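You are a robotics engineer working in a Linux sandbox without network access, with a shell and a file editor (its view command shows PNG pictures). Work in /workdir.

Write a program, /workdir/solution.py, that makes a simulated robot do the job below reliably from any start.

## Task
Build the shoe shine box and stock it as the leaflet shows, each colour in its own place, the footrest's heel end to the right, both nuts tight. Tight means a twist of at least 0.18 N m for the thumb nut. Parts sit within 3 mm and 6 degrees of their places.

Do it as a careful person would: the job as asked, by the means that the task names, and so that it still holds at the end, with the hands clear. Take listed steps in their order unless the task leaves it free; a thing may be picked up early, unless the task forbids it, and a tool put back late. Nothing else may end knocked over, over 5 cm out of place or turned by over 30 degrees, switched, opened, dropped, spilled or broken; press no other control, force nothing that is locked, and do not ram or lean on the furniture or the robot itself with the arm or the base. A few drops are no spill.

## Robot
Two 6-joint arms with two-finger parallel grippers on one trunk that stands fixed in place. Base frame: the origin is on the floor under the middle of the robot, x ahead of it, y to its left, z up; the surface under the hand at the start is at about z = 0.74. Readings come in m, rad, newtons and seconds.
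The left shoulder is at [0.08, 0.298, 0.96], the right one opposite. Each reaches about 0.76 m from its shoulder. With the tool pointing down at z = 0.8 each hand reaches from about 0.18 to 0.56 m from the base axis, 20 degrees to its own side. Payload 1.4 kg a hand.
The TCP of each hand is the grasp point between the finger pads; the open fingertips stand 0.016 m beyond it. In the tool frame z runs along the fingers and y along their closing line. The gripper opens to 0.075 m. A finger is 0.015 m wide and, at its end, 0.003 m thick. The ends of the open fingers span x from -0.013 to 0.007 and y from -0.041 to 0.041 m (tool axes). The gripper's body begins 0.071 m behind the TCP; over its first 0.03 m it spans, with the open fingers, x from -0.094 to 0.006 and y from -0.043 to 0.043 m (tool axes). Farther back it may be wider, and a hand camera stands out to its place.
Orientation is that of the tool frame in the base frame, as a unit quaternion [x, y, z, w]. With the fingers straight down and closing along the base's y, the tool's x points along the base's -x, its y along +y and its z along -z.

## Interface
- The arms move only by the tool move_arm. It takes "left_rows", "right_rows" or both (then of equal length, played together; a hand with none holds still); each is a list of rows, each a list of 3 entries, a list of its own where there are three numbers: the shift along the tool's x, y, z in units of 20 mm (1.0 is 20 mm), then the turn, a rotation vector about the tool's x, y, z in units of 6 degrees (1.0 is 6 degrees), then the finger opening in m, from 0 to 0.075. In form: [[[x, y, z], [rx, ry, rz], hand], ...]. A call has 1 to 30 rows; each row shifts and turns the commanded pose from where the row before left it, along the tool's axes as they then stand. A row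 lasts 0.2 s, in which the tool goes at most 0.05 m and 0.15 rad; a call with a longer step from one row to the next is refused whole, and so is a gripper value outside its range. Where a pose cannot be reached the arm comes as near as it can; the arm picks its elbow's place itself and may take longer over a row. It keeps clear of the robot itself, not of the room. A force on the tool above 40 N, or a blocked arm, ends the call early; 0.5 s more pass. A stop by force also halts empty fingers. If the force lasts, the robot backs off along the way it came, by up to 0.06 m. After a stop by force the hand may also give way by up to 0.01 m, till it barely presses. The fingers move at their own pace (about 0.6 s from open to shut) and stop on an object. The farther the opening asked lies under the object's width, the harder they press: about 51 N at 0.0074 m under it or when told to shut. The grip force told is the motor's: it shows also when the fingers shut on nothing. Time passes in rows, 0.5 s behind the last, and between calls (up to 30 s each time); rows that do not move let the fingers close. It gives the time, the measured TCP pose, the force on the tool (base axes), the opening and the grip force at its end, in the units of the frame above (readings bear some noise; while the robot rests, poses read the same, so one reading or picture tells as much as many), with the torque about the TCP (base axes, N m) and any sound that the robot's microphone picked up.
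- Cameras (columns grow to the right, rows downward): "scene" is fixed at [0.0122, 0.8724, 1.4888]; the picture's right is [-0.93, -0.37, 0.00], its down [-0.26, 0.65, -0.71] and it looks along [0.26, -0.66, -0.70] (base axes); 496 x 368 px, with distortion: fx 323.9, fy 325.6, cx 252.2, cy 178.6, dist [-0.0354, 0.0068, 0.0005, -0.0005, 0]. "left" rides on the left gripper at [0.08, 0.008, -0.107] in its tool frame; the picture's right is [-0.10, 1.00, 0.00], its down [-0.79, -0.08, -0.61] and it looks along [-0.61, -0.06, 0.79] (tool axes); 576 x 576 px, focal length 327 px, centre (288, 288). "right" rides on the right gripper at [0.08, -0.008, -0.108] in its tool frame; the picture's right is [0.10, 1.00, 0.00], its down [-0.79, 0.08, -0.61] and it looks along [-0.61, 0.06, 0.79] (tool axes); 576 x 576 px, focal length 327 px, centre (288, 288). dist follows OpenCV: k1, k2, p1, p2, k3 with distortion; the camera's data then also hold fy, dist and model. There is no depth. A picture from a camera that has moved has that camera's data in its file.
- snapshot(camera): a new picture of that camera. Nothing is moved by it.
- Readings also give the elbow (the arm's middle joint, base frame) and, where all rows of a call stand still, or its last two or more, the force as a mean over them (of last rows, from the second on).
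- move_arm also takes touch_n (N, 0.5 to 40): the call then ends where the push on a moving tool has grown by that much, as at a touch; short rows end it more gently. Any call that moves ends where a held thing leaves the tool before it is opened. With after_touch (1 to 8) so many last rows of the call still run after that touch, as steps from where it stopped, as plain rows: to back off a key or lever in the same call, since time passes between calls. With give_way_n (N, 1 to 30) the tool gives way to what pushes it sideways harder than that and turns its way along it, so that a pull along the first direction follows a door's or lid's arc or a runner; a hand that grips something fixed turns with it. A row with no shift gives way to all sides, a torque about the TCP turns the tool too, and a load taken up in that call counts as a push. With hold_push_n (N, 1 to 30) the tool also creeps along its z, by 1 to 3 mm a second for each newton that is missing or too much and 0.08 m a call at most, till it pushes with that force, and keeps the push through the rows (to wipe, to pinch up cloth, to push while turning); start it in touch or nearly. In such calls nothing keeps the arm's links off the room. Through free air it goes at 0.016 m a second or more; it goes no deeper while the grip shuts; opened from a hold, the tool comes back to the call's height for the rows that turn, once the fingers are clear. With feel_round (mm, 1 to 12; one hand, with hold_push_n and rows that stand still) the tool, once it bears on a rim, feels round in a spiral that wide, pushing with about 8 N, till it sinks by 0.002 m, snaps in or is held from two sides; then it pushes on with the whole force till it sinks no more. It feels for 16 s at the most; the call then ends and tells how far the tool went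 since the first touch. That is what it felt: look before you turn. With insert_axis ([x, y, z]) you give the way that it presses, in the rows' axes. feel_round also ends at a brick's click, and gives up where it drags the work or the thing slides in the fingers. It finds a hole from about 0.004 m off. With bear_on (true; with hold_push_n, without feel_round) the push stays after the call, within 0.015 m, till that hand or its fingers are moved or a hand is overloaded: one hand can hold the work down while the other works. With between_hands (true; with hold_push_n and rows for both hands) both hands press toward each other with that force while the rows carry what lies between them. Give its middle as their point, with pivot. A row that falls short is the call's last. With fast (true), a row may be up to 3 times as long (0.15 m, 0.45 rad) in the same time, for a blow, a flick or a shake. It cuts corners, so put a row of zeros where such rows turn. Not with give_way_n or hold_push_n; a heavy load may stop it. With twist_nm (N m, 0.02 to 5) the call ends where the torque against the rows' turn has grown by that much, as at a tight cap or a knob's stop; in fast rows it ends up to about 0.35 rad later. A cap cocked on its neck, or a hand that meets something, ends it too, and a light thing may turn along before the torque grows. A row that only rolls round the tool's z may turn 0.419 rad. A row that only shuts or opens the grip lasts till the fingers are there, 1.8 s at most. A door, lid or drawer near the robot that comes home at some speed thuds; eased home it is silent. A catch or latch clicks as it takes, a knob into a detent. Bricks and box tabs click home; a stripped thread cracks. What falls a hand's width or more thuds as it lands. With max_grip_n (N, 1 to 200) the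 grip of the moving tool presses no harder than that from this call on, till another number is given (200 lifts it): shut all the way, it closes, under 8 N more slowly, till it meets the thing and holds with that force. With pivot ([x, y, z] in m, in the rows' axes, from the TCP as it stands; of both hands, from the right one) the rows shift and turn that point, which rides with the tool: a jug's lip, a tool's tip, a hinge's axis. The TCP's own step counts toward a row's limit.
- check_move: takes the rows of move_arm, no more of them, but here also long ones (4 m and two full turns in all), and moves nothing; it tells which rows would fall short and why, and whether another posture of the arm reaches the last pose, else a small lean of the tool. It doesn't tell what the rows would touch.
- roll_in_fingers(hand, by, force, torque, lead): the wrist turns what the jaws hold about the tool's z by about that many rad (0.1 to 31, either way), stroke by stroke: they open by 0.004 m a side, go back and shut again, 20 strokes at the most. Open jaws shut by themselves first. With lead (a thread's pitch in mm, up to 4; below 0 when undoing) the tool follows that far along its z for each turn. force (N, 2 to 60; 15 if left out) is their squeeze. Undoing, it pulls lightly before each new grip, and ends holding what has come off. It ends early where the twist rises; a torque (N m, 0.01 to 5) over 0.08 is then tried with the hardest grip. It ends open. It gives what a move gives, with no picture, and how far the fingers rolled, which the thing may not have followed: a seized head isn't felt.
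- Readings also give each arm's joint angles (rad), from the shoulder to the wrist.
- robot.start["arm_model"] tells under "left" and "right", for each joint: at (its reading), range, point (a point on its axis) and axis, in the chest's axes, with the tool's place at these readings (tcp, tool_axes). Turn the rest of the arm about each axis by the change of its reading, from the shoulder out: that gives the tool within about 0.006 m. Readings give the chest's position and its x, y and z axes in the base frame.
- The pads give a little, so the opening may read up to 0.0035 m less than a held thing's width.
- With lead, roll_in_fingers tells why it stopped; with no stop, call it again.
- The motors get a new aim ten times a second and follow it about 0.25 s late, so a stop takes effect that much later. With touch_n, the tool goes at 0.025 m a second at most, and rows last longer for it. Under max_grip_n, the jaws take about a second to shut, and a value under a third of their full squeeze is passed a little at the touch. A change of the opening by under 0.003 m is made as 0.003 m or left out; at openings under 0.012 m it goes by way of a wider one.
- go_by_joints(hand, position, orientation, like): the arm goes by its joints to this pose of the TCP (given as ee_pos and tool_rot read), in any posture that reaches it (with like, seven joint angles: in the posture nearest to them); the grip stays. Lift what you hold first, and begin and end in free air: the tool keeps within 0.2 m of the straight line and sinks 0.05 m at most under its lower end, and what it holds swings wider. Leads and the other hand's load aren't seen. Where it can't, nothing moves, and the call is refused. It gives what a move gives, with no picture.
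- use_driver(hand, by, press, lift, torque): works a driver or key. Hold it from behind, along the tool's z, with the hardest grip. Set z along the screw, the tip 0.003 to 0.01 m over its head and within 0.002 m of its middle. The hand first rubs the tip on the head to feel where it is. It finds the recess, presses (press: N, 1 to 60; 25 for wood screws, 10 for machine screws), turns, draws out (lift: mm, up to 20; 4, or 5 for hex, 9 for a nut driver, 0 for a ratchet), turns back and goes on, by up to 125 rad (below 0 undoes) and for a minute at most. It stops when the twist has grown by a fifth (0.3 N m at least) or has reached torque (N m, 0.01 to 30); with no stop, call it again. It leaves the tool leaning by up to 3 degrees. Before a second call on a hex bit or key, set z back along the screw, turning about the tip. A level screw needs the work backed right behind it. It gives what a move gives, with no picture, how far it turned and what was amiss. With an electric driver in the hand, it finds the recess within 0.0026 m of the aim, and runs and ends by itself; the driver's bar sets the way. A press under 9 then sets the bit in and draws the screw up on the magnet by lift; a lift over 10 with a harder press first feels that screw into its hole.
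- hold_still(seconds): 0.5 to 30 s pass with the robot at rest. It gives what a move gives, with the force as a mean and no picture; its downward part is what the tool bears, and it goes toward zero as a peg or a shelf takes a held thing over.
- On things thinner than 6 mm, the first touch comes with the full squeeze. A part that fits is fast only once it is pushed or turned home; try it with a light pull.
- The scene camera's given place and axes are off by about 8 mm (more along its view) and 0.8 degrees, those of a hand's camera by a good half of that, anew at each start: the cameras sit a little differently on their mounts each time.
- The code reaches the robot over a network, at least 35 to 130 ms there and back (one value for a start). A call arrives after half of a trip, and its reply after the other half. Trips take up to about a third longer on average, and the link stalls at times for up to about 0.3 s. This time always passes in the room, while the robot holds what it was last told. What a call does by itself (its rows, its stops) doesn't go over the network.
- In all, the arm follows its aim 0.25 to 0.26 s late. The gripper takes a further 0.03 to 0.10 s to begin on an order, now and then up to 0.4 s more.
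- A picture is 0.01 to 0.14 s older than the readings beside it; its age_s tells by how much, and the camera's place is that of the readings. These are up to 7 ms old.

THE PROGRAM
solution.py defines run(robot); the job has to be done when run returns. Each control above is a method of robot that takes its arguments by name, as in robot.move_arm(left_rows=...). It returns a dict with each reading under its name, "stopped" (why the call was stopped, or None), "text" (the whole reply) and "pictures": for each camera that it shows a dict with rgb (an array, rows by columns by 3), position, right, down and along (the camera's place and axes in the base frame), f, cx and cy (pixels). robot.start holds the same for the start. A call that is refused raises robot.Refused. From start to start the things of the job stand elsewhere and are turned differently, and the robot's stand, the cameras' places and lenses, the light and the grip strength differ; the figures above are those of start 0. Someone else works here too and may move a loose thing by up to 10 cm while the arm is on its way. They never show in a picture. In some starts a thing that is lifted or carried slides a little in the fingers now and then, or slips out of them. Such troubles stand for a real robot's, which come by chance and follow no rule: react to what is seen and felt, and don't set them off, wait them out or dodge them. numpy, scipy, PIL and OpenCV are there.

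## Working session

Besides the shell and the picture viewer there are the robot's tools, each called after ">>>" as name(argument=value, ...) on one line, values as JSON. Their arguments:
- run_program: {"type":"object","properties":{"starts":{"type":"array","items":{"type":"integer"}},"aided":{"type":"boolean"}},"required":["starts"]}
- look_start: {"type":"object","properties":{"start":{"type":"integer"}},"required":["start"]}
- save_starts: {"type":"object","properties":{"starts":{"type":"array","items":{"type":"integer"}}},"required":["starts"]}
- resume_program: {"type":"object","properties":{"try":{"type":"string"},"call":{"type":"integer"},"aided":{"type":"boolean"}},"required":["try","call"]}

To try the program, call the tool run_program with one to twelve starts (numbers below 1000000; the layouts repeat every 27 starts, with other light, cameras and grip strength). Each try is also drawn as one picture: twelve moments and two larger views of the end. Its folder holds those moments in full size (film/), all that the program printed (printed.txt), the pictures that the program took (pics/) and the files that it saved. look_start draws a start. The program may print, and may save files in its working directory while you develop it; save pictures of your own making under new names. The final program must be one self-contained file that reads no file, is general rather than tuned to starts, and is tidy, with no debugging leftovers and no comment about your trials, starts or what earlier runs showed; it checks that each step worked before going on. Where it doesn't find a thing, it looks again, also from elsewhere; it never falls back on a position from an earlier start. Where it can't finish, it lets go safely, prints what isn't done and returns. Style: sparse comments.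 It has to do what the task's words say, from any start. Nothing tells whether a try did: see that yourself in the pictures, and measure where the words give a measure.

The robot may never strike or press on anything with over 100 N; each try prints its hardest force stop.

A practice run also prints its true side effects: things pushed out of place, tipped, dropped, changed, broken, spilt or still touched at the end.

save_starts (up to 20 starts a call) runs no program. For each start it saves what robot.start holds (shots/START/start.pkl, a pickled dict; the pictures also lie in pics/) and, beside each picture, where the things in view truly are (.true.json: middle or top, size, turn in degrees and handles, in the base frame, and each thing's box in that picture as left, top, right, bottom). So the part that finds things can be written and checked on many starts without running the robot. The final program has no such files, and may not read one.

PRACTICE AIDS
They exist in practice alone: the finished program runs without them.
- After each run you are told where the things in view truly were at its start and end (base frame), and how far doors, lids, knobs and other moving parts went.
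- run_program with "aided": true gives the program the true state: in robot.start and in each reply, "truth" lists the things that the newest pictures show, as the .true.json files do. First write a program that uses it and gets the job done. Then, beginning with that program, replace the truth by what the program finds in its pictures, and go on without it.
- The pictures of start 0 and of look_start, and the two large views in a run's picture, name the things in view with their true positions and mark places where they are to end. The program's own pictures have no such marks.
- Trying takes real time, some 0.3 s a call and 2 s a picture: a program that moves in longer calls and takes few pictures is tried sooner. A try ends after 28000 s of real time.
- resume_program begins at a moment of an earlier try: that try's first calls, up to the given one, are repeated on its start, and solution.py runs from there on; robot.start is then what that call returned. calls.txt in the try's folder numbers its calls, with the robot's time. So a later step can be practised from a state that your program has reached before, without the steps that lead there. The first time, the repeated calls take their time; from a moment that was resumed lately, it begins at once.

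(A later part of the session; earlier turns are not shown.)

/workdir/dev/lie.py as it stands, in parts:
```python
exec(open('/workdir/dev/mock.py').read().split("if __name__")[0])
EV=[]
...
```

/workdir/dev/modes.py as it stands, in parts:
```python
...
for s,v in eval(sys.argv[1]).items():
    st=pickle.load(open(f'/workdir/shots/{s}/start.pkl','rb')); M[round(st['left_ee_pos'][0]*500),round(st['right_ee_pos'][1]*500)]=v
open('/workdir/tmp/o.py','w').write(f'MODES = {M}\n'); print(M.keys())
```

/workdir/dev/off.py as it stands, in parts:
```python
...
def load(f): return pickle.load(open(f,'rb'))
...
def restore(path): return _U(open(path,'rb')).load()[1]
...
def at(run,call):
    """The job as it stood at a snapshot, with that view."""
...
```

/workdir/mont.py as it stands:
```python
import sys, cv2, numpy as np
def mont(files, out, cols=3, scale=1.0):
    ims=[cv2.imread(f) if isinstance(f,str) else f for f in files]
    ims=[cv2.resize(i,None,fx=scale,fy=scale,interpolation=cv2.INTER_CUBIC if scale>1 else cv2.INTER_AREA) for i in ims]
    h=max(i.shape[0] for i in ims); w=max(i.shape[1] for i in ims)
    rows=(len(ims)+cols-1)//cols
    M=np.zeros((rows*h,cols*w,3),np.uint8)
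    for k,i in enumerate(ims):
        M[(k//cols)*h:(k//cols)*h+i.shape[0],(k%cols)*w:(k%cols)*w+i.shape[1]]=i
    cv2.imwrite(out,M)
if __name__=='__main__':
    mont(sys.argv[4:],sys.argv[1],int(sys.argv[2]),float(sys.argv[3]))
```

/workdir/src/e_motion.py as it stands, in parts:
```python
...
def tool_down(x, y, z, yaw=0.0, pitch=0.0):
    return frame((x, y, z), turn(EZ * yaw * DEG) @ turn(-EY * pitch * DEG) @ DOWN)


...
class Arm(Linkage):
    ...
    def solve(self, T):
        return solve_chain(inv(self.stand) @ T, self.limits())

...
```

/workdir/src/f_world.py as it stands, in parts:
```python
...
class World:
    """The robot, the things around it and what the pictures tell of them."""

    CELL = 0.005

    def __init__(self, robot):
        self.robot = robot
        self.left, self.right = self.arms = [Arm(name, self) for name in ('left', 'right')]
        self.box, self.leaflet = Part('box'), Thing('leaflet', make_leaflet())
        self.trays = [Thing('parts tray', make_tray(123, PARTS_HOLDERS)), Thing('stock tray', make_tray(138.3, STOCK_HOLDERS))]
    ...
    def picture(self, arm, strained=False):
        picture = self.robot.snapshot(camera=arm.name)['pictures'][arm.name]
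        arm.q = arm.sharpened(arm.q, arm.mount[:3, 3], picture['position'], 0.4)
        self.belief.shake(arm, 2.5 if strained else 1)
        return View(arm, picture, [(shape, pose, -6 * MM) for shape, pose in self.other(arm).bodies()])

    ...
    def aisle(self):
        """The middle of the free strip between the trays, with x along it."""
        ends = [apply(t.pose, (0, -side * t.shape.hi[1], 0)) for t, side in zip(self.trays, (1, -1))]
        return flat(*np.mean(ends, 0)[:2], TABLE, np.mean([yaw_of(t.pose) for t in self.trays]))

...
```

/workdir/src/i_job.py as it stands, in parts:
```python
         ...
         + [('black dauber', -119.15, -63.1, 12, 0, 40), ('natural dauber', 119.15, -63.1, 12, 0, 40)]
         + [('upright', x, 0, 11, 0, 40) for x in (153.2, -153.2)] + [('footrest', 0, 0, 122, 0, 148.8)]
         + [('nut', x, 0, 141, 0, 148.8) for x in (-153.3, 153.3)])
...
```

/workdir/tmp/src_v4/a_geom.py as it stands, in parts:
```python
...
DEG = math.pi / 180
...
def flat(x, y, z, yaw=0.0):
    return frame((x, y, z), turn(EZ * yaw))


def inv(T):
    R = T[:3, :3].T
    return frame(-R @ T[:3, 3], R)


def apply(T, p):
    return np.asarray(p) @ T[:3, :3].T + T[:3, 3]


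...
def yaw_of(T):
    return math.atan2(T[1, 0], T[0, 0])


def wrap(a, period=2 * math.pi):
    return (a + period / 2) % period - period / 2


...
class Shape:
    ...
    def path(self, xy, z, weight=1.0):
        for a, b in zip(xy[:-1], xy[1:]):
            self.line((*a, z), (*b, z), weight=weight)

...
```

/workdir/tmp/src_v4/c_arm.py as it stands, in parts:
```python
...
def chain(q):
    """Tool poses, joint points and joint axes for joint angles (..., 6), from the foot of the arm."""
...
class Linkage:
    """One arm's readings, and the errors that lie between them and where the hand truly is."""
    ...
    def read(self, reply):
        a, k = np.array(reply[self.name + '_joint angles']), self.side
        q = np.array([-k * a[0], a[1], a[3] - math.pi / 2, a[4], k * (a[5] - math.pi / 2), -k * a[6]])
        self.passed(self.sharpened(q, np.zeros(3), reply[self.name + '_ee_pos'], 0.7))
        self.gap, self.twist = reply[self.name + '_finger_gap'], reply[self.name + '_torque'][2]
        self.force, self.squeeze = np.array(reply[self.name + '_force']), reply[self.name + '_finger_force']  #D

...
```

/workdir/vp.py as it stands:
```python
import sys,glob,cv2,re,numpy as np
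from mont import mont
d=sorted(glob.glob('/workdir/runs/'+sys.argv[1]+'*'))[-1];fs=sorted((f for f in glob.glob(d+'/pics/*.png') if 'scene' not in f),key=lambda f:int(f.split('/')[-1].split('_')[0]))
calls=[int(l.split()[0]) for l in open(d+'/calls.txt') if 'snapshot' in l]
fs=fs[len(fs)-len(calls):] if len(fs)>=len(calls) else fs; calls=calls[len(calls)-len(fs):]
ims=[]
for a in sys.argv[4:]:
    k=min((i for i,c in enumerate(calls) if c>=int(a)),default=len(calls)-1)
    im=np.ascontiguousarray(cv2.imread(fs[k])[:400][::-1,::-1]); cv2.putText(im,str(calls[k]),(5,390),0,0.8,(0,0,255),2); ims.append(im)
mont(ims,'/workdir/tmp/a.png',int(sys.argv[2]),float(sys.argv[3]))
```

View /workdir/tmp/b.png

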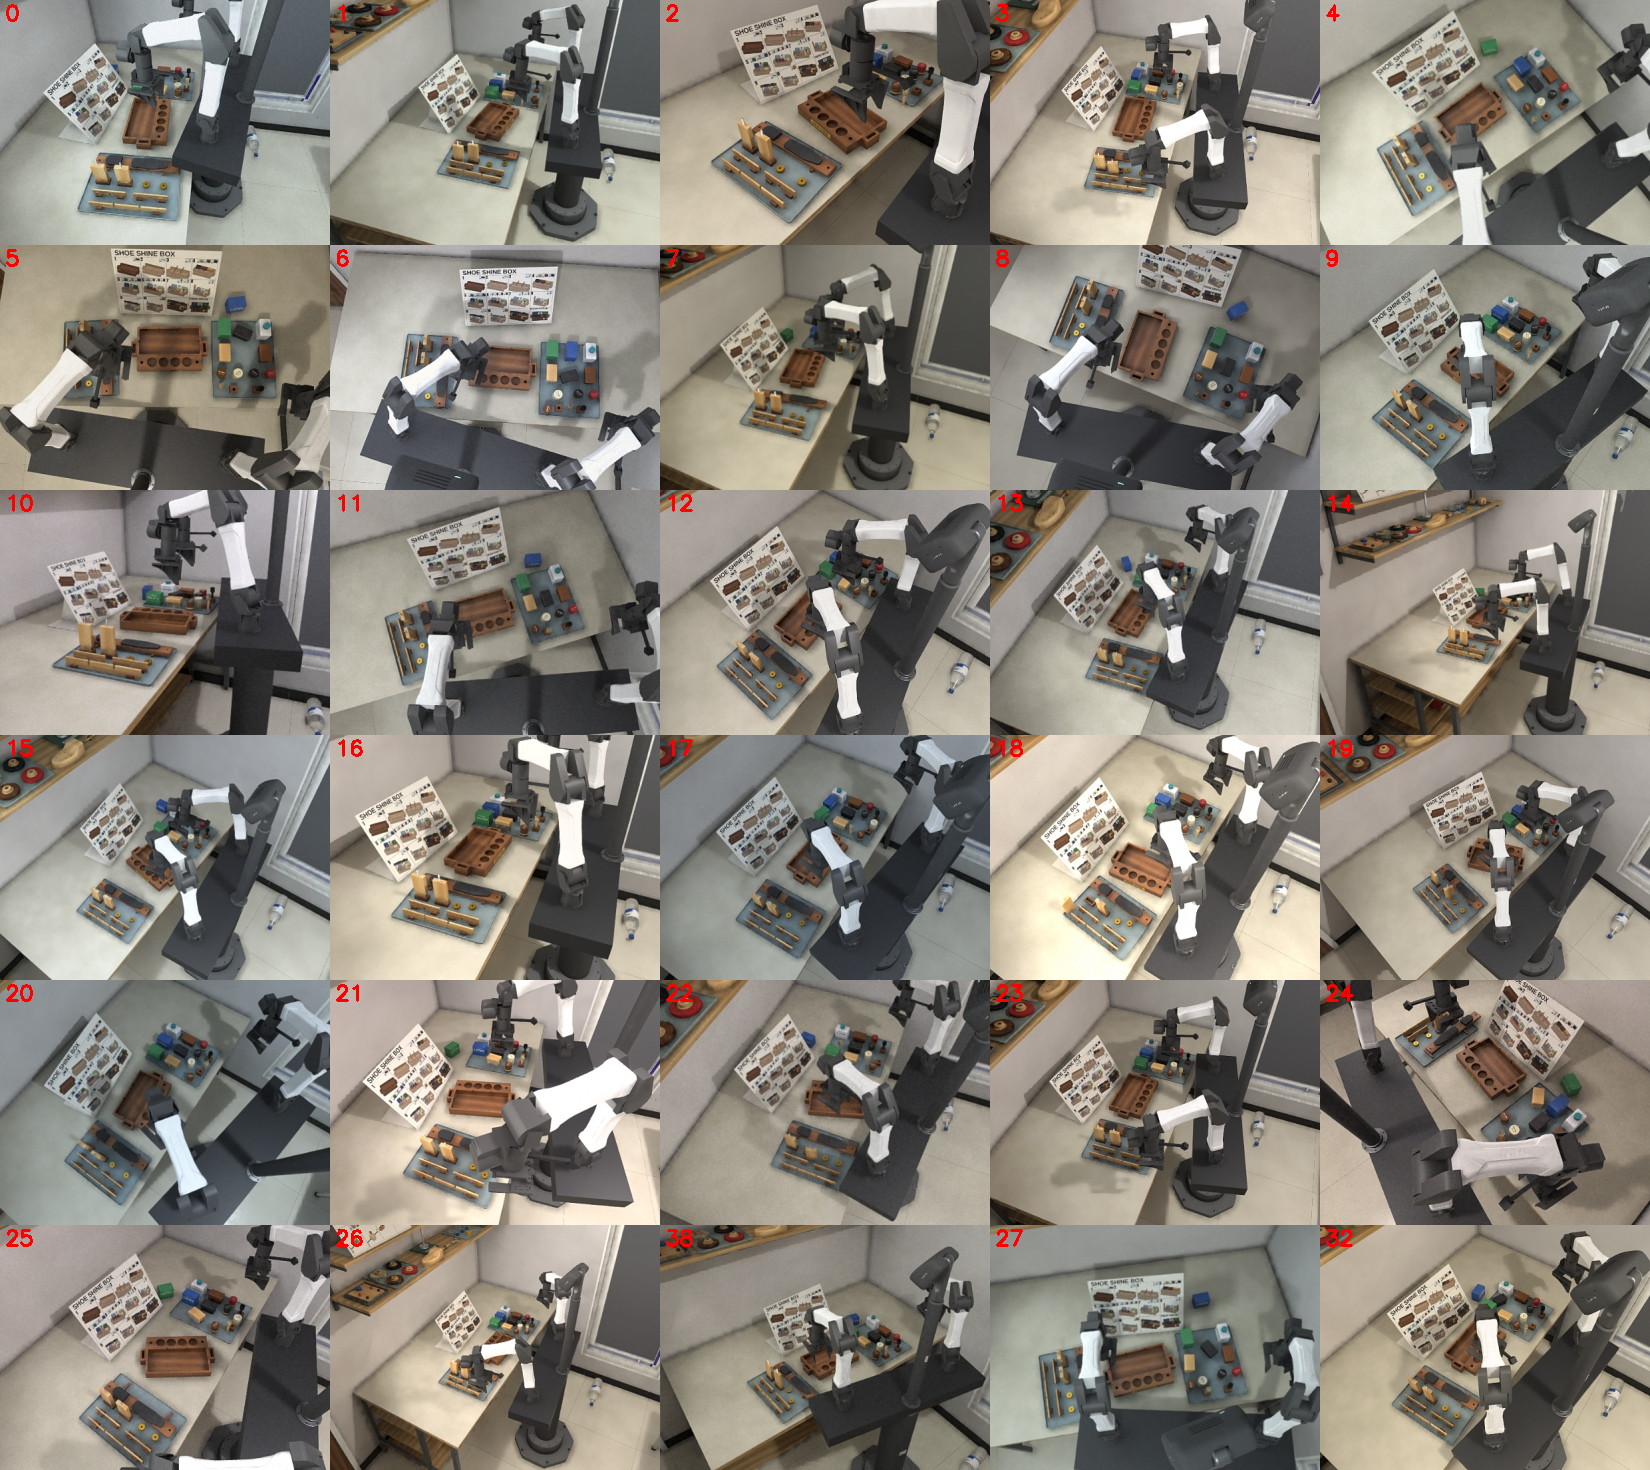

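View /workdir/tmp/a.png

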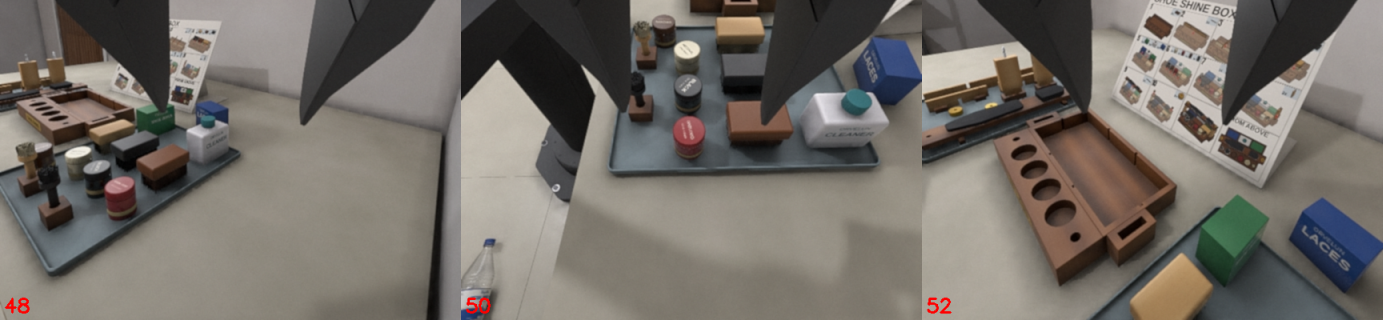

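```bash
cd /workdir; export OMP_NUM_THREADS=1 OPENBLAS_NUM_THREADS=1; cat > tmp/t.py <<'E'
import sys,re,collections; sys.path.insert(0,'dev')
exec(open('dev/mock.py').read())
np.set_printoptions(precision=3)
job,v=at('024_start11',48); a=v.arm; T,pts,ax=chain(a.angles)
print('motor ball in aisle',apply(inv(job.aisle)@a.stand,pts[4]+.07*ax[4]), job.aisle[:2,3], yaw_of(job.aisle)/DEG)
rel=inv(job.parts[0].pose)@job.aisle
if rel[0,0]<0: print('flipped')
for f in sorted(glob.glob('runs/02*/box.pk')):
    j=restore(f); print(f,[(inv(j.aisle)@t.pose)[:2,3] for t in j.trays+[j.parts[0]]],[round((yaw_of(t.pose)-yaw_of(j.aisle))/DEG) for t in j.trays])
home=job.right.solve(tool_down(0.25, -0.44, 1.02, -20, 8))[0]; T,pts,ax=chain(home); m=apply(job.right.foot,pts[4]+.07*ax[4]); print('park motor',m)
ims=[]
for s in range(27):
    th=[t for f in glob.glob(f'shots/{s}/pics/*.true.json') for t in json.load(open(f))['things'] if t['name']=='footrest']
    if not th: continue
    A=flat(*th[0]['centre'][:2],0,wrap(th[0]['yaw']*DEG,math.pi))@flat(*rel[:2,3],0)
    ys=[np.interp(x,*apply(A,[(-1,-.75,0),(1,-.75,0)]).T[:2]) for x in (.1,.3,.55)]
    st=load(f'shots/{s}/start.pkl'); arm=Linkage('right',st); T,pts,ax=chain(arm.q)
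    print(s,np.array(ys),'park',round(apply(inv(A),m)[1]-.045+.75,2),'start',round(apply(inv(A)@arm.foot,pts[4]+.07*ax[4])[1]-.045+.75,2), apply(arm.foot,pts[4]+.07*ax[4])[1].round(2))
    p=st['pictures']['scene']
    X,Y=np.meshgrid(np.linspace(.6,-.3,180),np.linspace(.1,-.9,200),indexing='ij')
    P=apply(A,np.stack([X,Y,0*X+.74],-1))-p['position']; c=P@np.c_[p['right'],p['down'],p['along']]
    im=cv2.remap(np.ascontiguousarray(np.array(p['rgb'])[:,:,::-1]).astype(np.uint8),(p['cx']+p['f']*c[...,0]/c[...,2]).astype('f'),(p['cy']+p['f']*c[...,1]/c[...,2]).astype('f'),cv2.INTER_CUBIC)
    im[::3,170]=(0,0,255); im[int(.79*200),::3]=(0,0,255); cv2.putText(im,str(s),(5,20),0,.6,(0,0,255),2); ims.append(im)
ims+=[ims[0]*0]*(28-len(ims))
cv2.imwrite('tmp/b.png',np.vstack([np.hstack(ims[i:i+7]) for i in range(0,28,7)]))
E
timeout 500 python3 tmp/t.py; grep "find upright" runs/024_start11/log.txt | awk 'NR<=12' | cut -c1-110; python3 vp.py 024_start4 4 0.7 156 160 162 166
```

```text
motor ball in aisle [-0.158 -0.772  0.408] [0.433 0.185] 14.341278758210853
runs/020_start14/box.pk [array([0.013, 0.335]), array([-0.029, -0.35 ]), array([0.003, 0.254])] [3, -3]
runs/020_start18/box.pk [array([-0.011,  0.339]), array([ 0.021, -0.354]), array([-0.014,  0.263])] [-2, 2]
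runs/020_start3/box.pk [array([0.008, 0.33 ]), array([-0.024, -0.345]), array([0.014, 0.257])] [3, -3]
runs/021_start1/box.pk [array([0.006, 0.33 ]), array([-0.006, -0.345]), array([0.006, 0.255])] [0, 0]
runs/021_start2/box.pk [array([0.01 , 0.338]), array([-0.024, -0.354]), array([0.014, 0.263])] [3, -3]
runs/021_start4/box.pk [array([-0.005,  0.321]), array([ 0.004, -0.337]), array([0.004, 0.244])] [0, 0]
runs/024_start0/box.pk [array([0.014, 0.324]), array([-0.023, -0.339]), array([0.005, 0.248])] [2, -2]
runs/024_start11/box.pk [array([0.008, 0.323]), array([-0.019, -0.338]), array([0.008, 0.249])] [2, -2]
runs/024_start4/box.pk [array([-0.004,  0.321]), array([ 0.004, -0.336]), array([0.005, 0.244])] [0, 0]
runs/024_start5/box.pk [array([0.005, 0.359]), array([-0.015, -0.375]), array([0.008, 0.224])] [2, -2]
park motor [ 0.331 -0.486  1.198]
0 [-0.642 -0.585 -0.513] park 0.04 start 0.13 -0.36
1 [-0.66  -0.674 -0.692] park 0.14 start 0.17 -0.47
2 [-0.68  -0.669 -0.656] park 0.14 start 0.16 -0.46
3 [-0.8   -0.807 -0.816] park 0.28 start 0.55 -0.22
4 [-0.694 -0.697 -0.702] park 0.17 start 0.17 -0.48
5 [-0.832 -0.793 -0.745] park 0.25 start 0.22 -0.51
6 [-0.843 -0.797 -0.74 ] park 0.25 start 0.21 -0.52
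7 [-0.747 -0.747 -0.747] park 0.22 start 0.63 -0.08
8 [-0.708 -0.736 -0.771] park 0.21 start 0.18 -0.51
9 [-0.858 -0.797 -0.721] park 0.24 start 0.23 -0.49
10 [-0.678 -0.713 -0.757] park 0.18 start 0.54 -0.13
11 [-0.697 -0.635 -0.559] park 0.09 start 0.15 -0.4
12 [-0.795 -0.849 -0.915] park 0.31 start 0.54 -0.27
13 [-0.812 -0.78  -0.74 ] park 0.24 start 0.2 -0.52
14 [-0.804 -0.797 -0.788] park 0.26 start 0.57 -0.18
15 [-0.731 -0.738 -0.747] park 0.21 start 0.53 -0.17
16 [-0.722 -0.722 -0.722] park 0.19 start 0.18 -0.5
17 [-0.758 -0.719 -0.67 ] park 0.18 start 0.18 -0.48
18 [-0.742 -0.759 -0.781] park 0.23 start 0.2 -0.52
19 [-0.778 -0.803 -0.833] park 0.27 start 0.5 -0.27
20 [-0.732 -0.693 -0.645] park 0.15 start 0.16 -0.46
21 [-0.697 -0.751 -0.818] park 0.22 start 0.55 -0.17
22 [-0.794 -0.763 -0.723] park 0.22 start 0.2 -0.5
23 [-0.809 -0.848 -0.897] park 0.32 start 0.53 -0.28
24 [-0.717 -0.667 -0.605] park 0.12 start 0.15 -0.44
25 [-0.775 -0.836 -0.913] park 0.3 start 0.2 -0.58
26 [-0.833 -0.85  -0.872] park 0.32 start 0.23 -0.58
[39] find upright 0.29 q 0.73 n 473 tint 0.97 m 0.64 [465.8 538.1 745. ] [ 0. -0.  1.] 106.2
[39] find upright 0.27 q 0.31 n 608 tint 0.68 m 0.21 [484.  560.9 742.5] [0. 0. 1.] 177.6
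[39] find upright 0.27 q 0.24 n 584 tint 0.37 m 0.10 [237.4 520.5 740.3] [-0. -0.  1.] 85.2
[39] find upright 0.26 q 0.22 n 764 tint 0.37 m 0.10 [278.4 527.7 743.9] [-0. -0.  1.] 104.0
[39] find upright 0.25 q 0.19 n 781 tint 0.30 m 0.07 [377.  616.5 745. ] [ 0. -0.  1.] 106.5
[39] find upright 0.24 q 0.23 n 773 tint 0.28 m 0.08 [335.  599.2 749.1] [-0.  0.  1.] 107.1
[39] find upright 0.23 q 0.20 n 731 tint 0.45 m 0.10 [383.  570.7 747.1] [ 0. -0.  1.] 105.1
[39] find upright 0.23 q 0.25 n 765 tint 0.39 m 0.11 [306.7 547.9 745.2] [0. 0. 1.] 106.6
[39] find upright 0.27 q 0.24 n 584 tint 0.37 m 0.10 [237.4 520.5 740.3] [-0. -0.  1.] 85.2
[39] find upright 0.26 q 0.22 n 764 tint 0.37 m 0.10 [278.4 527.7 743.9] [-0. -0.  1.] 104.0
[39] find upright 0.25 q 0.19 n 781 tint 0.30 m 0.07 [377.  616.5 745. ] [ 0. -0.  1.] 106.5
[39] find upright 0.24 q 0.23 n 773 tint 0.28 m 0.08 [335.  599.2 749.1] [-0.  0.  1.] 107.1
```

View /workdir/tmp/b.png

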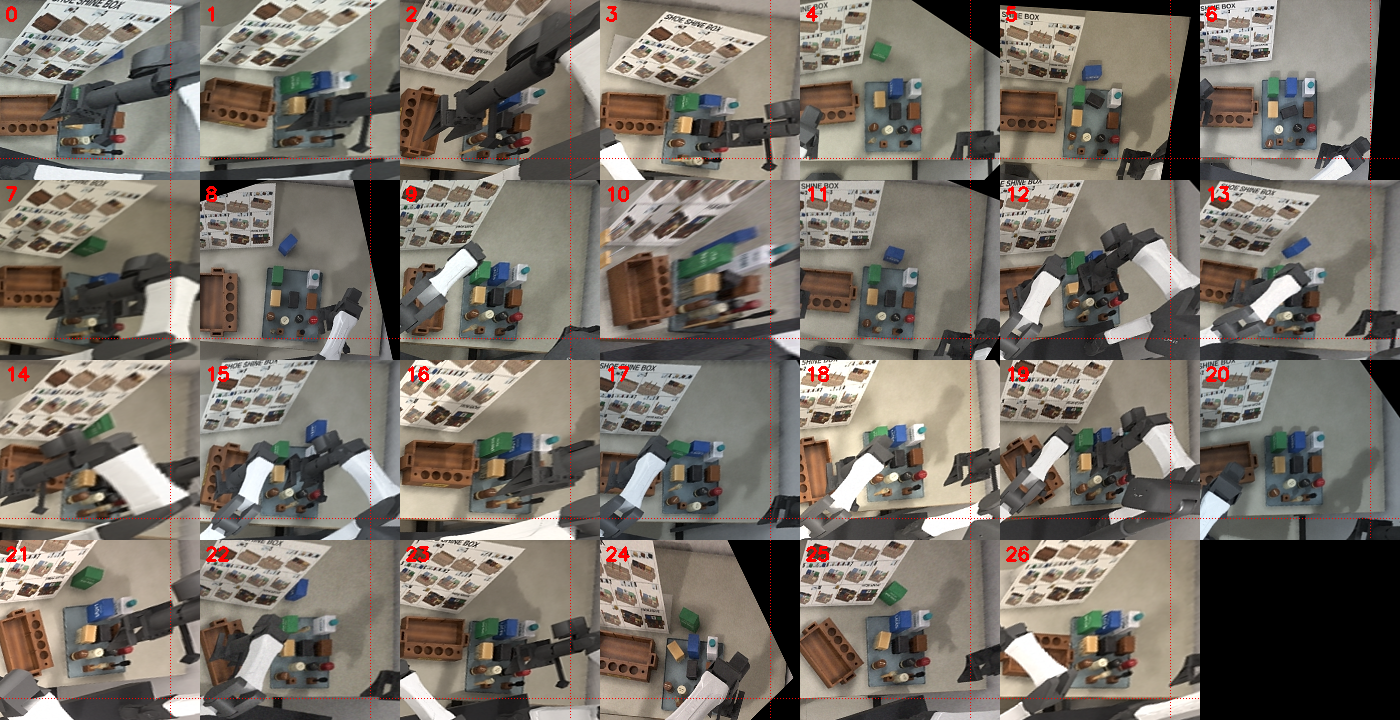

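View /workdir/tmp/a.png

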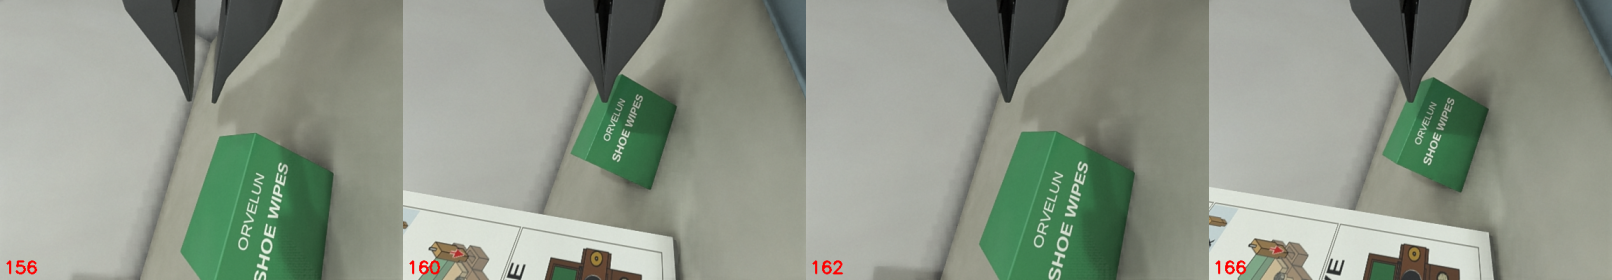

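```bash
cd /workdir && ls && wc -l src/*.py && cat mk.sh && cat src/a_geom.py src/e_motion.py
```

```text
__pycache__
crop.py
dev
lg.sh
mk.sh
mont.py
pics
plot.py
runs
shots
solution.py
src
start0
tmp
vp.py
vw.py
   261 src/a_geom.py
   235 src/b_parts.py
   151 src/c_arm.py
   363 src/d_vision.py
   139 src/e_motion.py
   411 src/f_world.py
   399 src/g_plan.py
   293 src/h_job.py
   359 src/i_job.py
    11 src/z_run.py
  2622 total
#!/bin/sh
cd /workdir; cat src/[a-z]_*.py dev/head.py "$@" > solution.py; python3 -m py_compile solution.py && wc -l solution.py
import itertools
import math
from collections import namedtuple
from contextlib import suppress
from functools import cache, cached_property

import cv2
import numpy as np
from scipy.spatial import ConvexHull
from scipy.spatial.transform import Rotation

cv2.setNumThreads(1)

MM = 0.001
DEG = math.pi / 180
EX, EY, EZ = np.eye(3)


# ---------------------------------------------------------------- frames

def unit(v):
    v = np.asarray(v, float)
    return v / np.maximum(np.linalg.norm(v, axis=-1, keepdims=True), 1e-12)


def cross(a, b):
    a, b = np.asarray(a), np.asarray(b)
    return a[..., [1, 2, 0]] * b[..., [2, 0, 1]] - a[..., [2, 0, 1]] * b[..., [1, 2, 0]]


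def turn(w):
    return cv2.Rodrigues(np.asarray(w, float))[0]


def turn_of(R):
    w = np.array([R[2, 1] - R[1, 2], R[0, 2] - R[2, 0], R[1, 0] - R[0, 1]]) / 2
    s, c = math.sqrt(w @ w), (R[0, 0] + R[1, 1] + R[2, 2] - 1) / 2
    if c < -0.9:
        return Rotation.from_matrix(R).as_rotvec()
    return w * (math.atan2(s, c) / s if s > 1e-9 else 1.0)


def frame(p=(0, 0, 0), R=None):
    T = np.eye(4)
    T[:3, 3] = p
    if R is not None:
        T[:3, :3] = R
    return T


def flat(x, y, z, yaw=0.0):
    return frame((x, y, z), turn(EZ * yaw))


def inv(T):
    R = T[:3, :3].T
    return frame(-R @ T[:3, 3], R)


def apply(T, p):
    return np.asarray(p) @ T[:3, :3].T + T[:3, 3]


def carried(T, points):
    return points @ np.swapaxes(T[:, :3, :3], 1, 2) + T[:, None, :3, 3]


def raised(T, height):
    T = np.array(T)
    T[..., 2, 3] += height
    return T


def shifted(T, d):
    return frame(T[:3, 3] + d, T[:3, :3])


def nudged(T, d):
    """T shifted by d[:3] and turned about its own origin by d[3:], in the parent's axes."""
    return frame(T[:3, 3] + d[:3], turn(d[3:]) @ T[:3, :3])


def offset(A, B):
    """The nudge that takes B to A."""
    return np.concatenate([A[:3, 3] - B[:3, 3], turn_of(A[:3, :3] @ B[:3, :3].T)])


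def yaw_of(T):
    return math.atan2(T[1, 0], T[0, 0])


def wrap(a, period=2 * math.pi):
    return (a + period / 2) % period - period / 2


def norm(v):
    return float(np.linalg.norm(v))


def skew(v):
    return np.array([[0, -v[2], v[1]], [v[2], 0, -v[0]], [-v[1], v[0], 0.0]])


def spread_out(points, most, apart):
    """A choice of the points that covers them evenly."""
    chosen, far = [], np.linalg.norm(points - points.mean(0), axis=1) + 9
    while len(chosen) < most and far.max() > apart:
        chosen.append(points[far.argmax()])
        far = np.minimum(far, np.linalg.norm(points - chosen[-1], axis=1))
    return np.array(chosen)


# ---------------------------------------------------------------- shapes

class Shape:
    """Edge samples for tracking and convex solids for occlusion and clearance; built in mm."""

    def __init__(self, paint, step=3.0):
        self.paint, self.step = paint, step
        self.rows, self.hulls, self.paints = [], [], []

    def _add(self, p, t, n1=EZ, n2=EZ, radius=0.0, weight=1.0):
        row = np.empty((len(p), 14))
        row[:, :3], row[:, 3:6], row[:, 6:9], row[:, 9:12] = p * MM, t, n1, n2
        row[:, 12], row[:, 13] = radius * MM, weight
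        self.rows.append(row)

    def line(self, a, b, n1=EZ, n2=EZ, radius=0.0, weight=1.0):
        a, b = np.array(a, float), np.array(b, float)
        n = max(1, int(round(norm(b - a) / self.step - 0.2)))
        self._add(a + np.outer((np.arange(n) + 0.5) / n, b - a), unit(b - a), n1, n2, radius, weight)

    def path(self, xy, z, weight=1.0):
        for a, b in zip(xy[:-1], xy[1:]):
            self.line((*a, z), (*b, z), weight=weight)

    def rectangle(self, x0, x1, y0, y1, z, weight=1.0):
        self.path([(x0, y0), (x1, y0), (x1, y1), (x0, y1), (x0, y0)], z, weight)

    def ring(self, x, y, z, r, face=1, radius=0.0, weight=1.0):
        n = max(12, 4 * int(round(1.57 * r / self.step)))
        a = (np.arange(n) + 0.5) * 2 * math.pi / n
        out = np.c_[np.cos(a), np.sin(a), 0 * a]
        self._add(out * (r - radius) + (x, y, z - face * radius), cross(EZ, out), out, EZ * face, radius, weight)

    def solid(self, corners):
        self.hulls.append(np.array(corners, float) * MM)
        self.paints.append(self.paint)

    def block(self, x0, x1, y0, y1, z0, z1, radius=0.0, edges=True, weight=1.0):
        span = np.array([sorted((x0, x1)), sorted((y0, y1)), (z0, z1)], float)
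        core = span + np.array([0.3, -0.3]) * radius
        self.solid([(x, y, z) for x in core[0] for y in core[1] for z in core[2]])
        span += np.array([1, -1]) * radius
        for k in range(3 if edges else 0):
            i, j = (k + 1) % 3, (k + 2) % 3
            for si in (0, 1):
                for sj in (0, 1):
                    a = np.zeros(3)
                    a[i], a[j], a[k] = span[i, si], span[j, sj], span[k, 0]
                    b = a.copy()
                    b[k] = span[k, 1]
                    self.line(a, b, np.eye(3)[i] * (2 * si - 1), np.eye(3)[j] * (2 * sj - 1), radius, weight)

    def rod(self, x, y, z0, z1, r, radius=0.0, ends=(1.0, 1.0), weight=1.0):
        a = np.arange(12) * math.pi / 6
        core = r - 0.3 * radius
        self.solid([(x + core * math.cos(b), y + core * math.sin(b), z) for b in a
                    for z in (z0 + 0.3 * radius, z1 - 0.3 * radius)])
        for side in (1, -1) if weight else ():
            self.line((x, y, z0 + radius), (x, y, z1 - radius), np.zeros(3), EZ * side, r, weight)
        for z, face, w in ((z0, -1, ends[0]), (z1, 1, ends[1])):
            if w:
                self.ring(x, y, z, r, face, radius, w)

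    def done(self):
        self.edges = np.vstack(self.rows) if self.rows else np.zeros((0, 14))
        faces = []
        for h in self.hulls:
            eq = ConvexHull(h).equations
            faces.append(eq[np.sort(np.unique(eq.round(6) + 0.0, axis=0, return_index=True)[1])])
        self.planes = np.vstack(faces)
        self.starts = np.cumsum([0] + [len(f) for f in faces[:-1]])
        corners = np.vstack(self.hulls)
        self.lo, self.hi = corners.min(0), corners.max(0)
        self.middle, self.reach = (self.lo + self.hi) / 2, norm(self.hi - self.lo) / 2
        return self

    @cached_property
    def skin(self):
        """Points over the whole surface, for checking clearances."""
        points = []
        for h in self.hulls:
            lo, hi = h.min(0), h.max(0)
            grid = np.array(list(itertools.product(*(np.linspace(a, b, 2 + int((b - a) / 0.013)) for a, b in zip(lo, hi)))))
            points += [h, grid[np.abs(self.distance(grid) + 0.002) < 0.0021]]
        return spread_out(np.vstack(points), 400, 0.005)

    @cached_property
    def probes(self):
        """Points inside the painted solids, and points just beside the shape."""
        inside = []
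        for h in (h for h, paint in zip(self.hulls, self.paints) if paint):
            half, middle = np.ptp(h, axis=0) / 2, (h.max(0) + h.min(0)) / 2
            core = middle + (h - middle) * np.maximum(1 - (0.003 + 0.04 * half) / half, 0)
            inside += [core] + [a + (b - a) * k for a, b in zip(core, core[::-1]) for k in (0.25, 0.5)]
        inside = spread_out(np.vstack(inside), 28, 0.005)
        beside = np.vstack([inside + 0.012 * k * axis for axis in (EX, EY) for k in (1, -1)])
        return inside, spread_out(beside[self.distance(beside) > 0.004], 20, 0.005)

    @cached_property
    def halo(self):
        """Points just outside the shape, on all sides."""
        points = np.vstack([self.probes[0] + 0.012 * axis for axis in np.vstack([np.eye(3), -np.eye(3)])])
        return spread_out(points[self.distance(points) > 0.005], 24, 0.005)

    def outline(self, eye):
        """Edge points, tangents and weights as seen from eye, all in the shape's own frame."""
        e = self.edges
        p, t, n1, n2, r, w = e[:, :3], e[:, 3:6], e[:, 6:9], e[:, 9:12], e[:, 12], e[:, 13].copy()
        if not r.any():
            return p, t, w
        v = eye - p
        v = v - t * (v * t).sum(1)[:, None]
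        d = np.maximum(np.linalg.norm(v, axis=1), 1e-6)
        v = v / d[:, None]
        side, mean = cross(t, v), n1 + n2
        is_rod = ~n1.any(1)
        sign = np.where(is_rod, n2[:, 2], np.sign((side * mean).sum(1)))
        s = np.minimum(r / d, 1.0)[:, None]
        out = side * sign[:, None] * np.sqrt(1 - s * s) + v * s
        f1, f2 = (n1 * v).sum(1) > s[:, 0], (n2 * v).sum(1) > s[:, 0]
        crease = f1 & f2 & ~is_rod & (r > 0)
        out[crease] = unit(mean[crease])
        w[crease] *= np.clip(0.7 * MM / r[crease], 0, 1)
        w[~f1 & ~f2 & ~is_rod & (r > 0)] = 0
        return p + out * r[:, None], t, w

    def entry(self, eye, points, shrink=0.25 * MM):
        """How far along the ray to each point each solid is first met; infinite where it is missed."""
        gap = (self.planes[:, :3] @ eye + self.planes[:, 3] + shrink).astype(np.float32)[:, None]
        rate = (self.planes[:, :3] @ (points - eye).T).astype(np.float32)
        rate[np.abs(rate) < 1e-9] = 1e-9
        at = -gap / rate
        enter = np.maximum(np.maximum.reduceat(np.where(rate < 0, at, 0), self.starts), 0)
        leave = np.minimum.reduceat(np.where(rate > 0, at, 9), self.starts)
        return np.where(enter < leave, enter, np.inf)

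    def hides(self, eye, points, shrink=0.25 * MM):
        """Which of the points lie behind this shape, all in its own frame."""
        ray, to = points - eye, self.middle - eye
        k = np.clip(ray @ to / (ray * ray).sum(1), 0, 1)
        hidden = np.linalg.norm(ray * k[:, None] - to, axis=1) < self.reach - shrink
        if hidden.any():
            hidden[hidden] = self.entry(eye, points[hidden], shrink).min(0) < 1
        return hidden

    def distance(self, points):
        """A lower bound of each point's distance from the shape; below zero inside."""
        d = self.planes[:, :3] @ points.T + self.planes[:, 3:]
        return np.maximum.reduceat(d, self.starts).min(0)


# ---------------------------------------------------------------- moving an arm

OPEN, MOTOR = 0.075, 0.07
STIFFNESS = np.array([80, 80, 80, 20, 10, 10])


def tool_down(x, y, z, yaw=0.0, pitch=0.0):
    return frame((x, y, z), turn(EZ * yaw * DEG) @ turn(-EY * pitch * DEG) @ DOWN)


def between(corners, step=0.03):
    """Joint angles along straight lines through the corners."""
    path = [corners[0][None]]
    for a, b in zip(corners[:-1], corners[1:]):
        n = int(np.abs(b - a).max() / step) + 1
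        path.append(a + np.outer(np.arange(1, n + 1) / n, b - a))
    return np.vstack(path)


def paced(path, pace):
    """The path cut into rows that start and end gently."""
    T = chain(path)[0]
    steps = np.maximum(np.linalg.norm(np.diff(T[:, :3, 3], axis=0), axis=1),
                       np.linalg.norm(np.diff(T[:, :3, :3], axis=0), axis=(1, 2)) / 4.5)
    way = np.r_[0, np.cumsum(steps + 1e-9)]
    for n in itertools.count(1):
        k = np.arange(n)
        speeds = np.minimum(1, np.minimum(0.4 * (k + 1), 0.3 * (n - k)))
        if speeds.sum() * pace >= way[-1]:
            at = np.r_[0, np.cumsum(speeds)] / speeds.sum() * way[-1]
            return np.column_stack([np.interp(at, way, joint) for joint in path.T])


def droop(angles):
    """How far the joints trail under one newton of weight at the TCP."""
    T, points, axes = chain(angles)
    return cross(axes, T[..., None, :3, 3] - points)[..., 2] / STIFFNESS


class Arm(Linkage):
    """Follows paths of true joint angles, aiming ahead of each joint by what friction and load take."""

    def __init__(self, name, world):
        super().__init__(name, world.robot.start)
        self.world, self.aim, self.opening, self.white = world, self.q, OPEN, None
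        self.drag, self.bias, self.load = MM * np.array([5.3, 13.5, 8, 6, 6.7, 6.6]), np.zeros(6), 0.0
        self.hand, self.held = Thing('hand', make_hand(75)), None
        self.hand.parent, self.hand.local = self, np.eye(4)

    def limits(self, margin=0.0):
        """The range of the true joint angles; the robot keeps to its limits by its readings."""
        error = self.errors[self.OFFSET]
        return LIMIT + (np.maximum(error, -0.03) + margin, np.minimum(error, 0.03) - margin)

    def solve(self, T):
        return solve_chain(inv(self.stand) @ T, self.limits())

    def tool_at(self, angles):
        return self.stand @ chain(angles)[0]

    def trim(self, angles):
        return self.bias + (self.load + (self.held.weight if self.held else 0)) * droop(angles)

    def bodies(self, angles=None, radius_mm=42):
        T, points, axes = chain(self.angles if angles is None else angles)
        points[5] += MOTOR * axes[4]
        T, points, across = self.stand @ T, apply(self.stand, points), self.stand[:3, :3] @ axes[1]
        found = [(make_hand(round(self.gap / MM)), T), (make_stalk(), T)]
        for a, b in zip(points[1:], points[2:]):
            z = unit(b - a)
            found.append((make_link(round(norm(b - a) / MM), radius_mm), frame(a, np.c_[cross(across, z), across, z])))
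        return found

    def anchor(self):
        """Make the commanded pose the one that is read, which also ends any push."""
        aim = np.clip(self.q, LIMIT[0] + 0.01, LIMIT[1] - 0.01)
        T = self.foot @ chain(aim)[0]
        with suppress(self.world.robot.Refused):
            self.world.call('go_by_joints', hand=self.name, position=T[:3, 3].tolist(),
                            orientation=Rotation.from_matrix(T[:3, :3]).as_quat().tolist())
            self.aim = aim

    def send(self, aims, opening=None, **options):
        """Play one row for each aim, changing the opening on the way; tells why the arm was stopped, if it was."""
        aims = np.clip(aims, LIMIT[0] + 0.004, LIMIT[1] - 0.004)
        poses = chain(np.vstack([self.aim, aims]))[0]
        steps = [inv(a) @ b for a, b in zip(poses[:-1], poses[1:])]
        rows = []
        for D in steps:
            shift, w = D[:3, 3], turn_of(D[:3, :3])
            n = int(max(norm(shift) / 0.049, norm(w) / 0.148)) + 1
            rows += [[(turn(-w * k / n) @ shift / n / 0.02).tolist(), (w / n / (6 * DEG)).tolist(), self.opening] for k in range(n)]
        if opening is not None:
            self.opening = float(np.clip(opening, 0, OPEN))
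            for row in rows[len(rows) // 3:]:
                row[2] = self.opening
        for i in range(0, len(rows), 30):
            reply = self.world.call('move_arm', **{self.name + '_rows': rows[i:i + 30]}, **options)
            astray = 'out of reach' in reply['text'] or (i + 30 >= len(rows) and np.abs(aims[-1] - self.q).max() > 0.3)
            if reply['stopped'] or astray:
                self.aim = self.q
                self.anchor()
                return reply['stopped'] or 'it fell short'
        self.aim = aims[-1]

    def glide(self, path, pace=0.034, learn=True, **options):
        path = paced(between(np.vstack([self.angles, path])), pace)
        runs, run, last = [], np.zeros(6), path[0]
        for angles in path[1:]:
            step = (angles - last) * (np.abs(angles - last) > 0.4 * MM)
            run, last = step + run * (step * run >= 0), last + step
            runs.append(run)
        ways, far = np.sign(runs), np.abs(run) > 0.012
        reads = path[1:] - self.bent(path[1:], np.where(ways, ways, self.slack))
        aims = reads + ways * self.drag * np.interp(np.abs(runs), (0, 0.006, 0.06), (0.55, 0.95, 1.15))
        aims = np.vstack([aims, aims[-1], aims[-1], reads[-1]])
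        stopped = self.send(aims + self.trim(aims), **options)
        if not stopped:
            self.slack = np.where(far, ways[-1], self.slack)
            miss, give = learn * far * np.clip(reads[-1] - self.q, -0.008, 0.008), far * droop(self.q)
            log('glide', learn and json.dumps([self.name, self.held and self.held.kind, round(self.load, 3), *[np.round(x * 1e3, 1).tolist() for x in (self.q, run, reads[-1] - self.q, self.bias, self.drag, self.trim(self.q))]]))
            self.load = np.clip(self.load + 0.45 * miss @ give / (give @ give + 0.004 ** 2), -2, 2)
            self.bias += 0.12 * miss
            self.drag += 0.06 * miss * ways[-1]
        return stopped

    def line(self, *poses):
        """Joint angles along straight lines of the tool from where it is through these poses."""
        way = [self.pose]
        for T in poses:
            start, d = way[-1], offset(T, way[-1])
            n = int(max(norm(d[:3]) / 0.005, norm(d[3:]) / 0.03)) + 1
            way += [nudged(start, d * k / n) for k in range(1, n + 1)]
        return np.clip(self.solve(np.array(way[1:]))[0], *self.limits())

    def grip(self, opening, **options):
        self.send([self.aim], opening, **options)
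```

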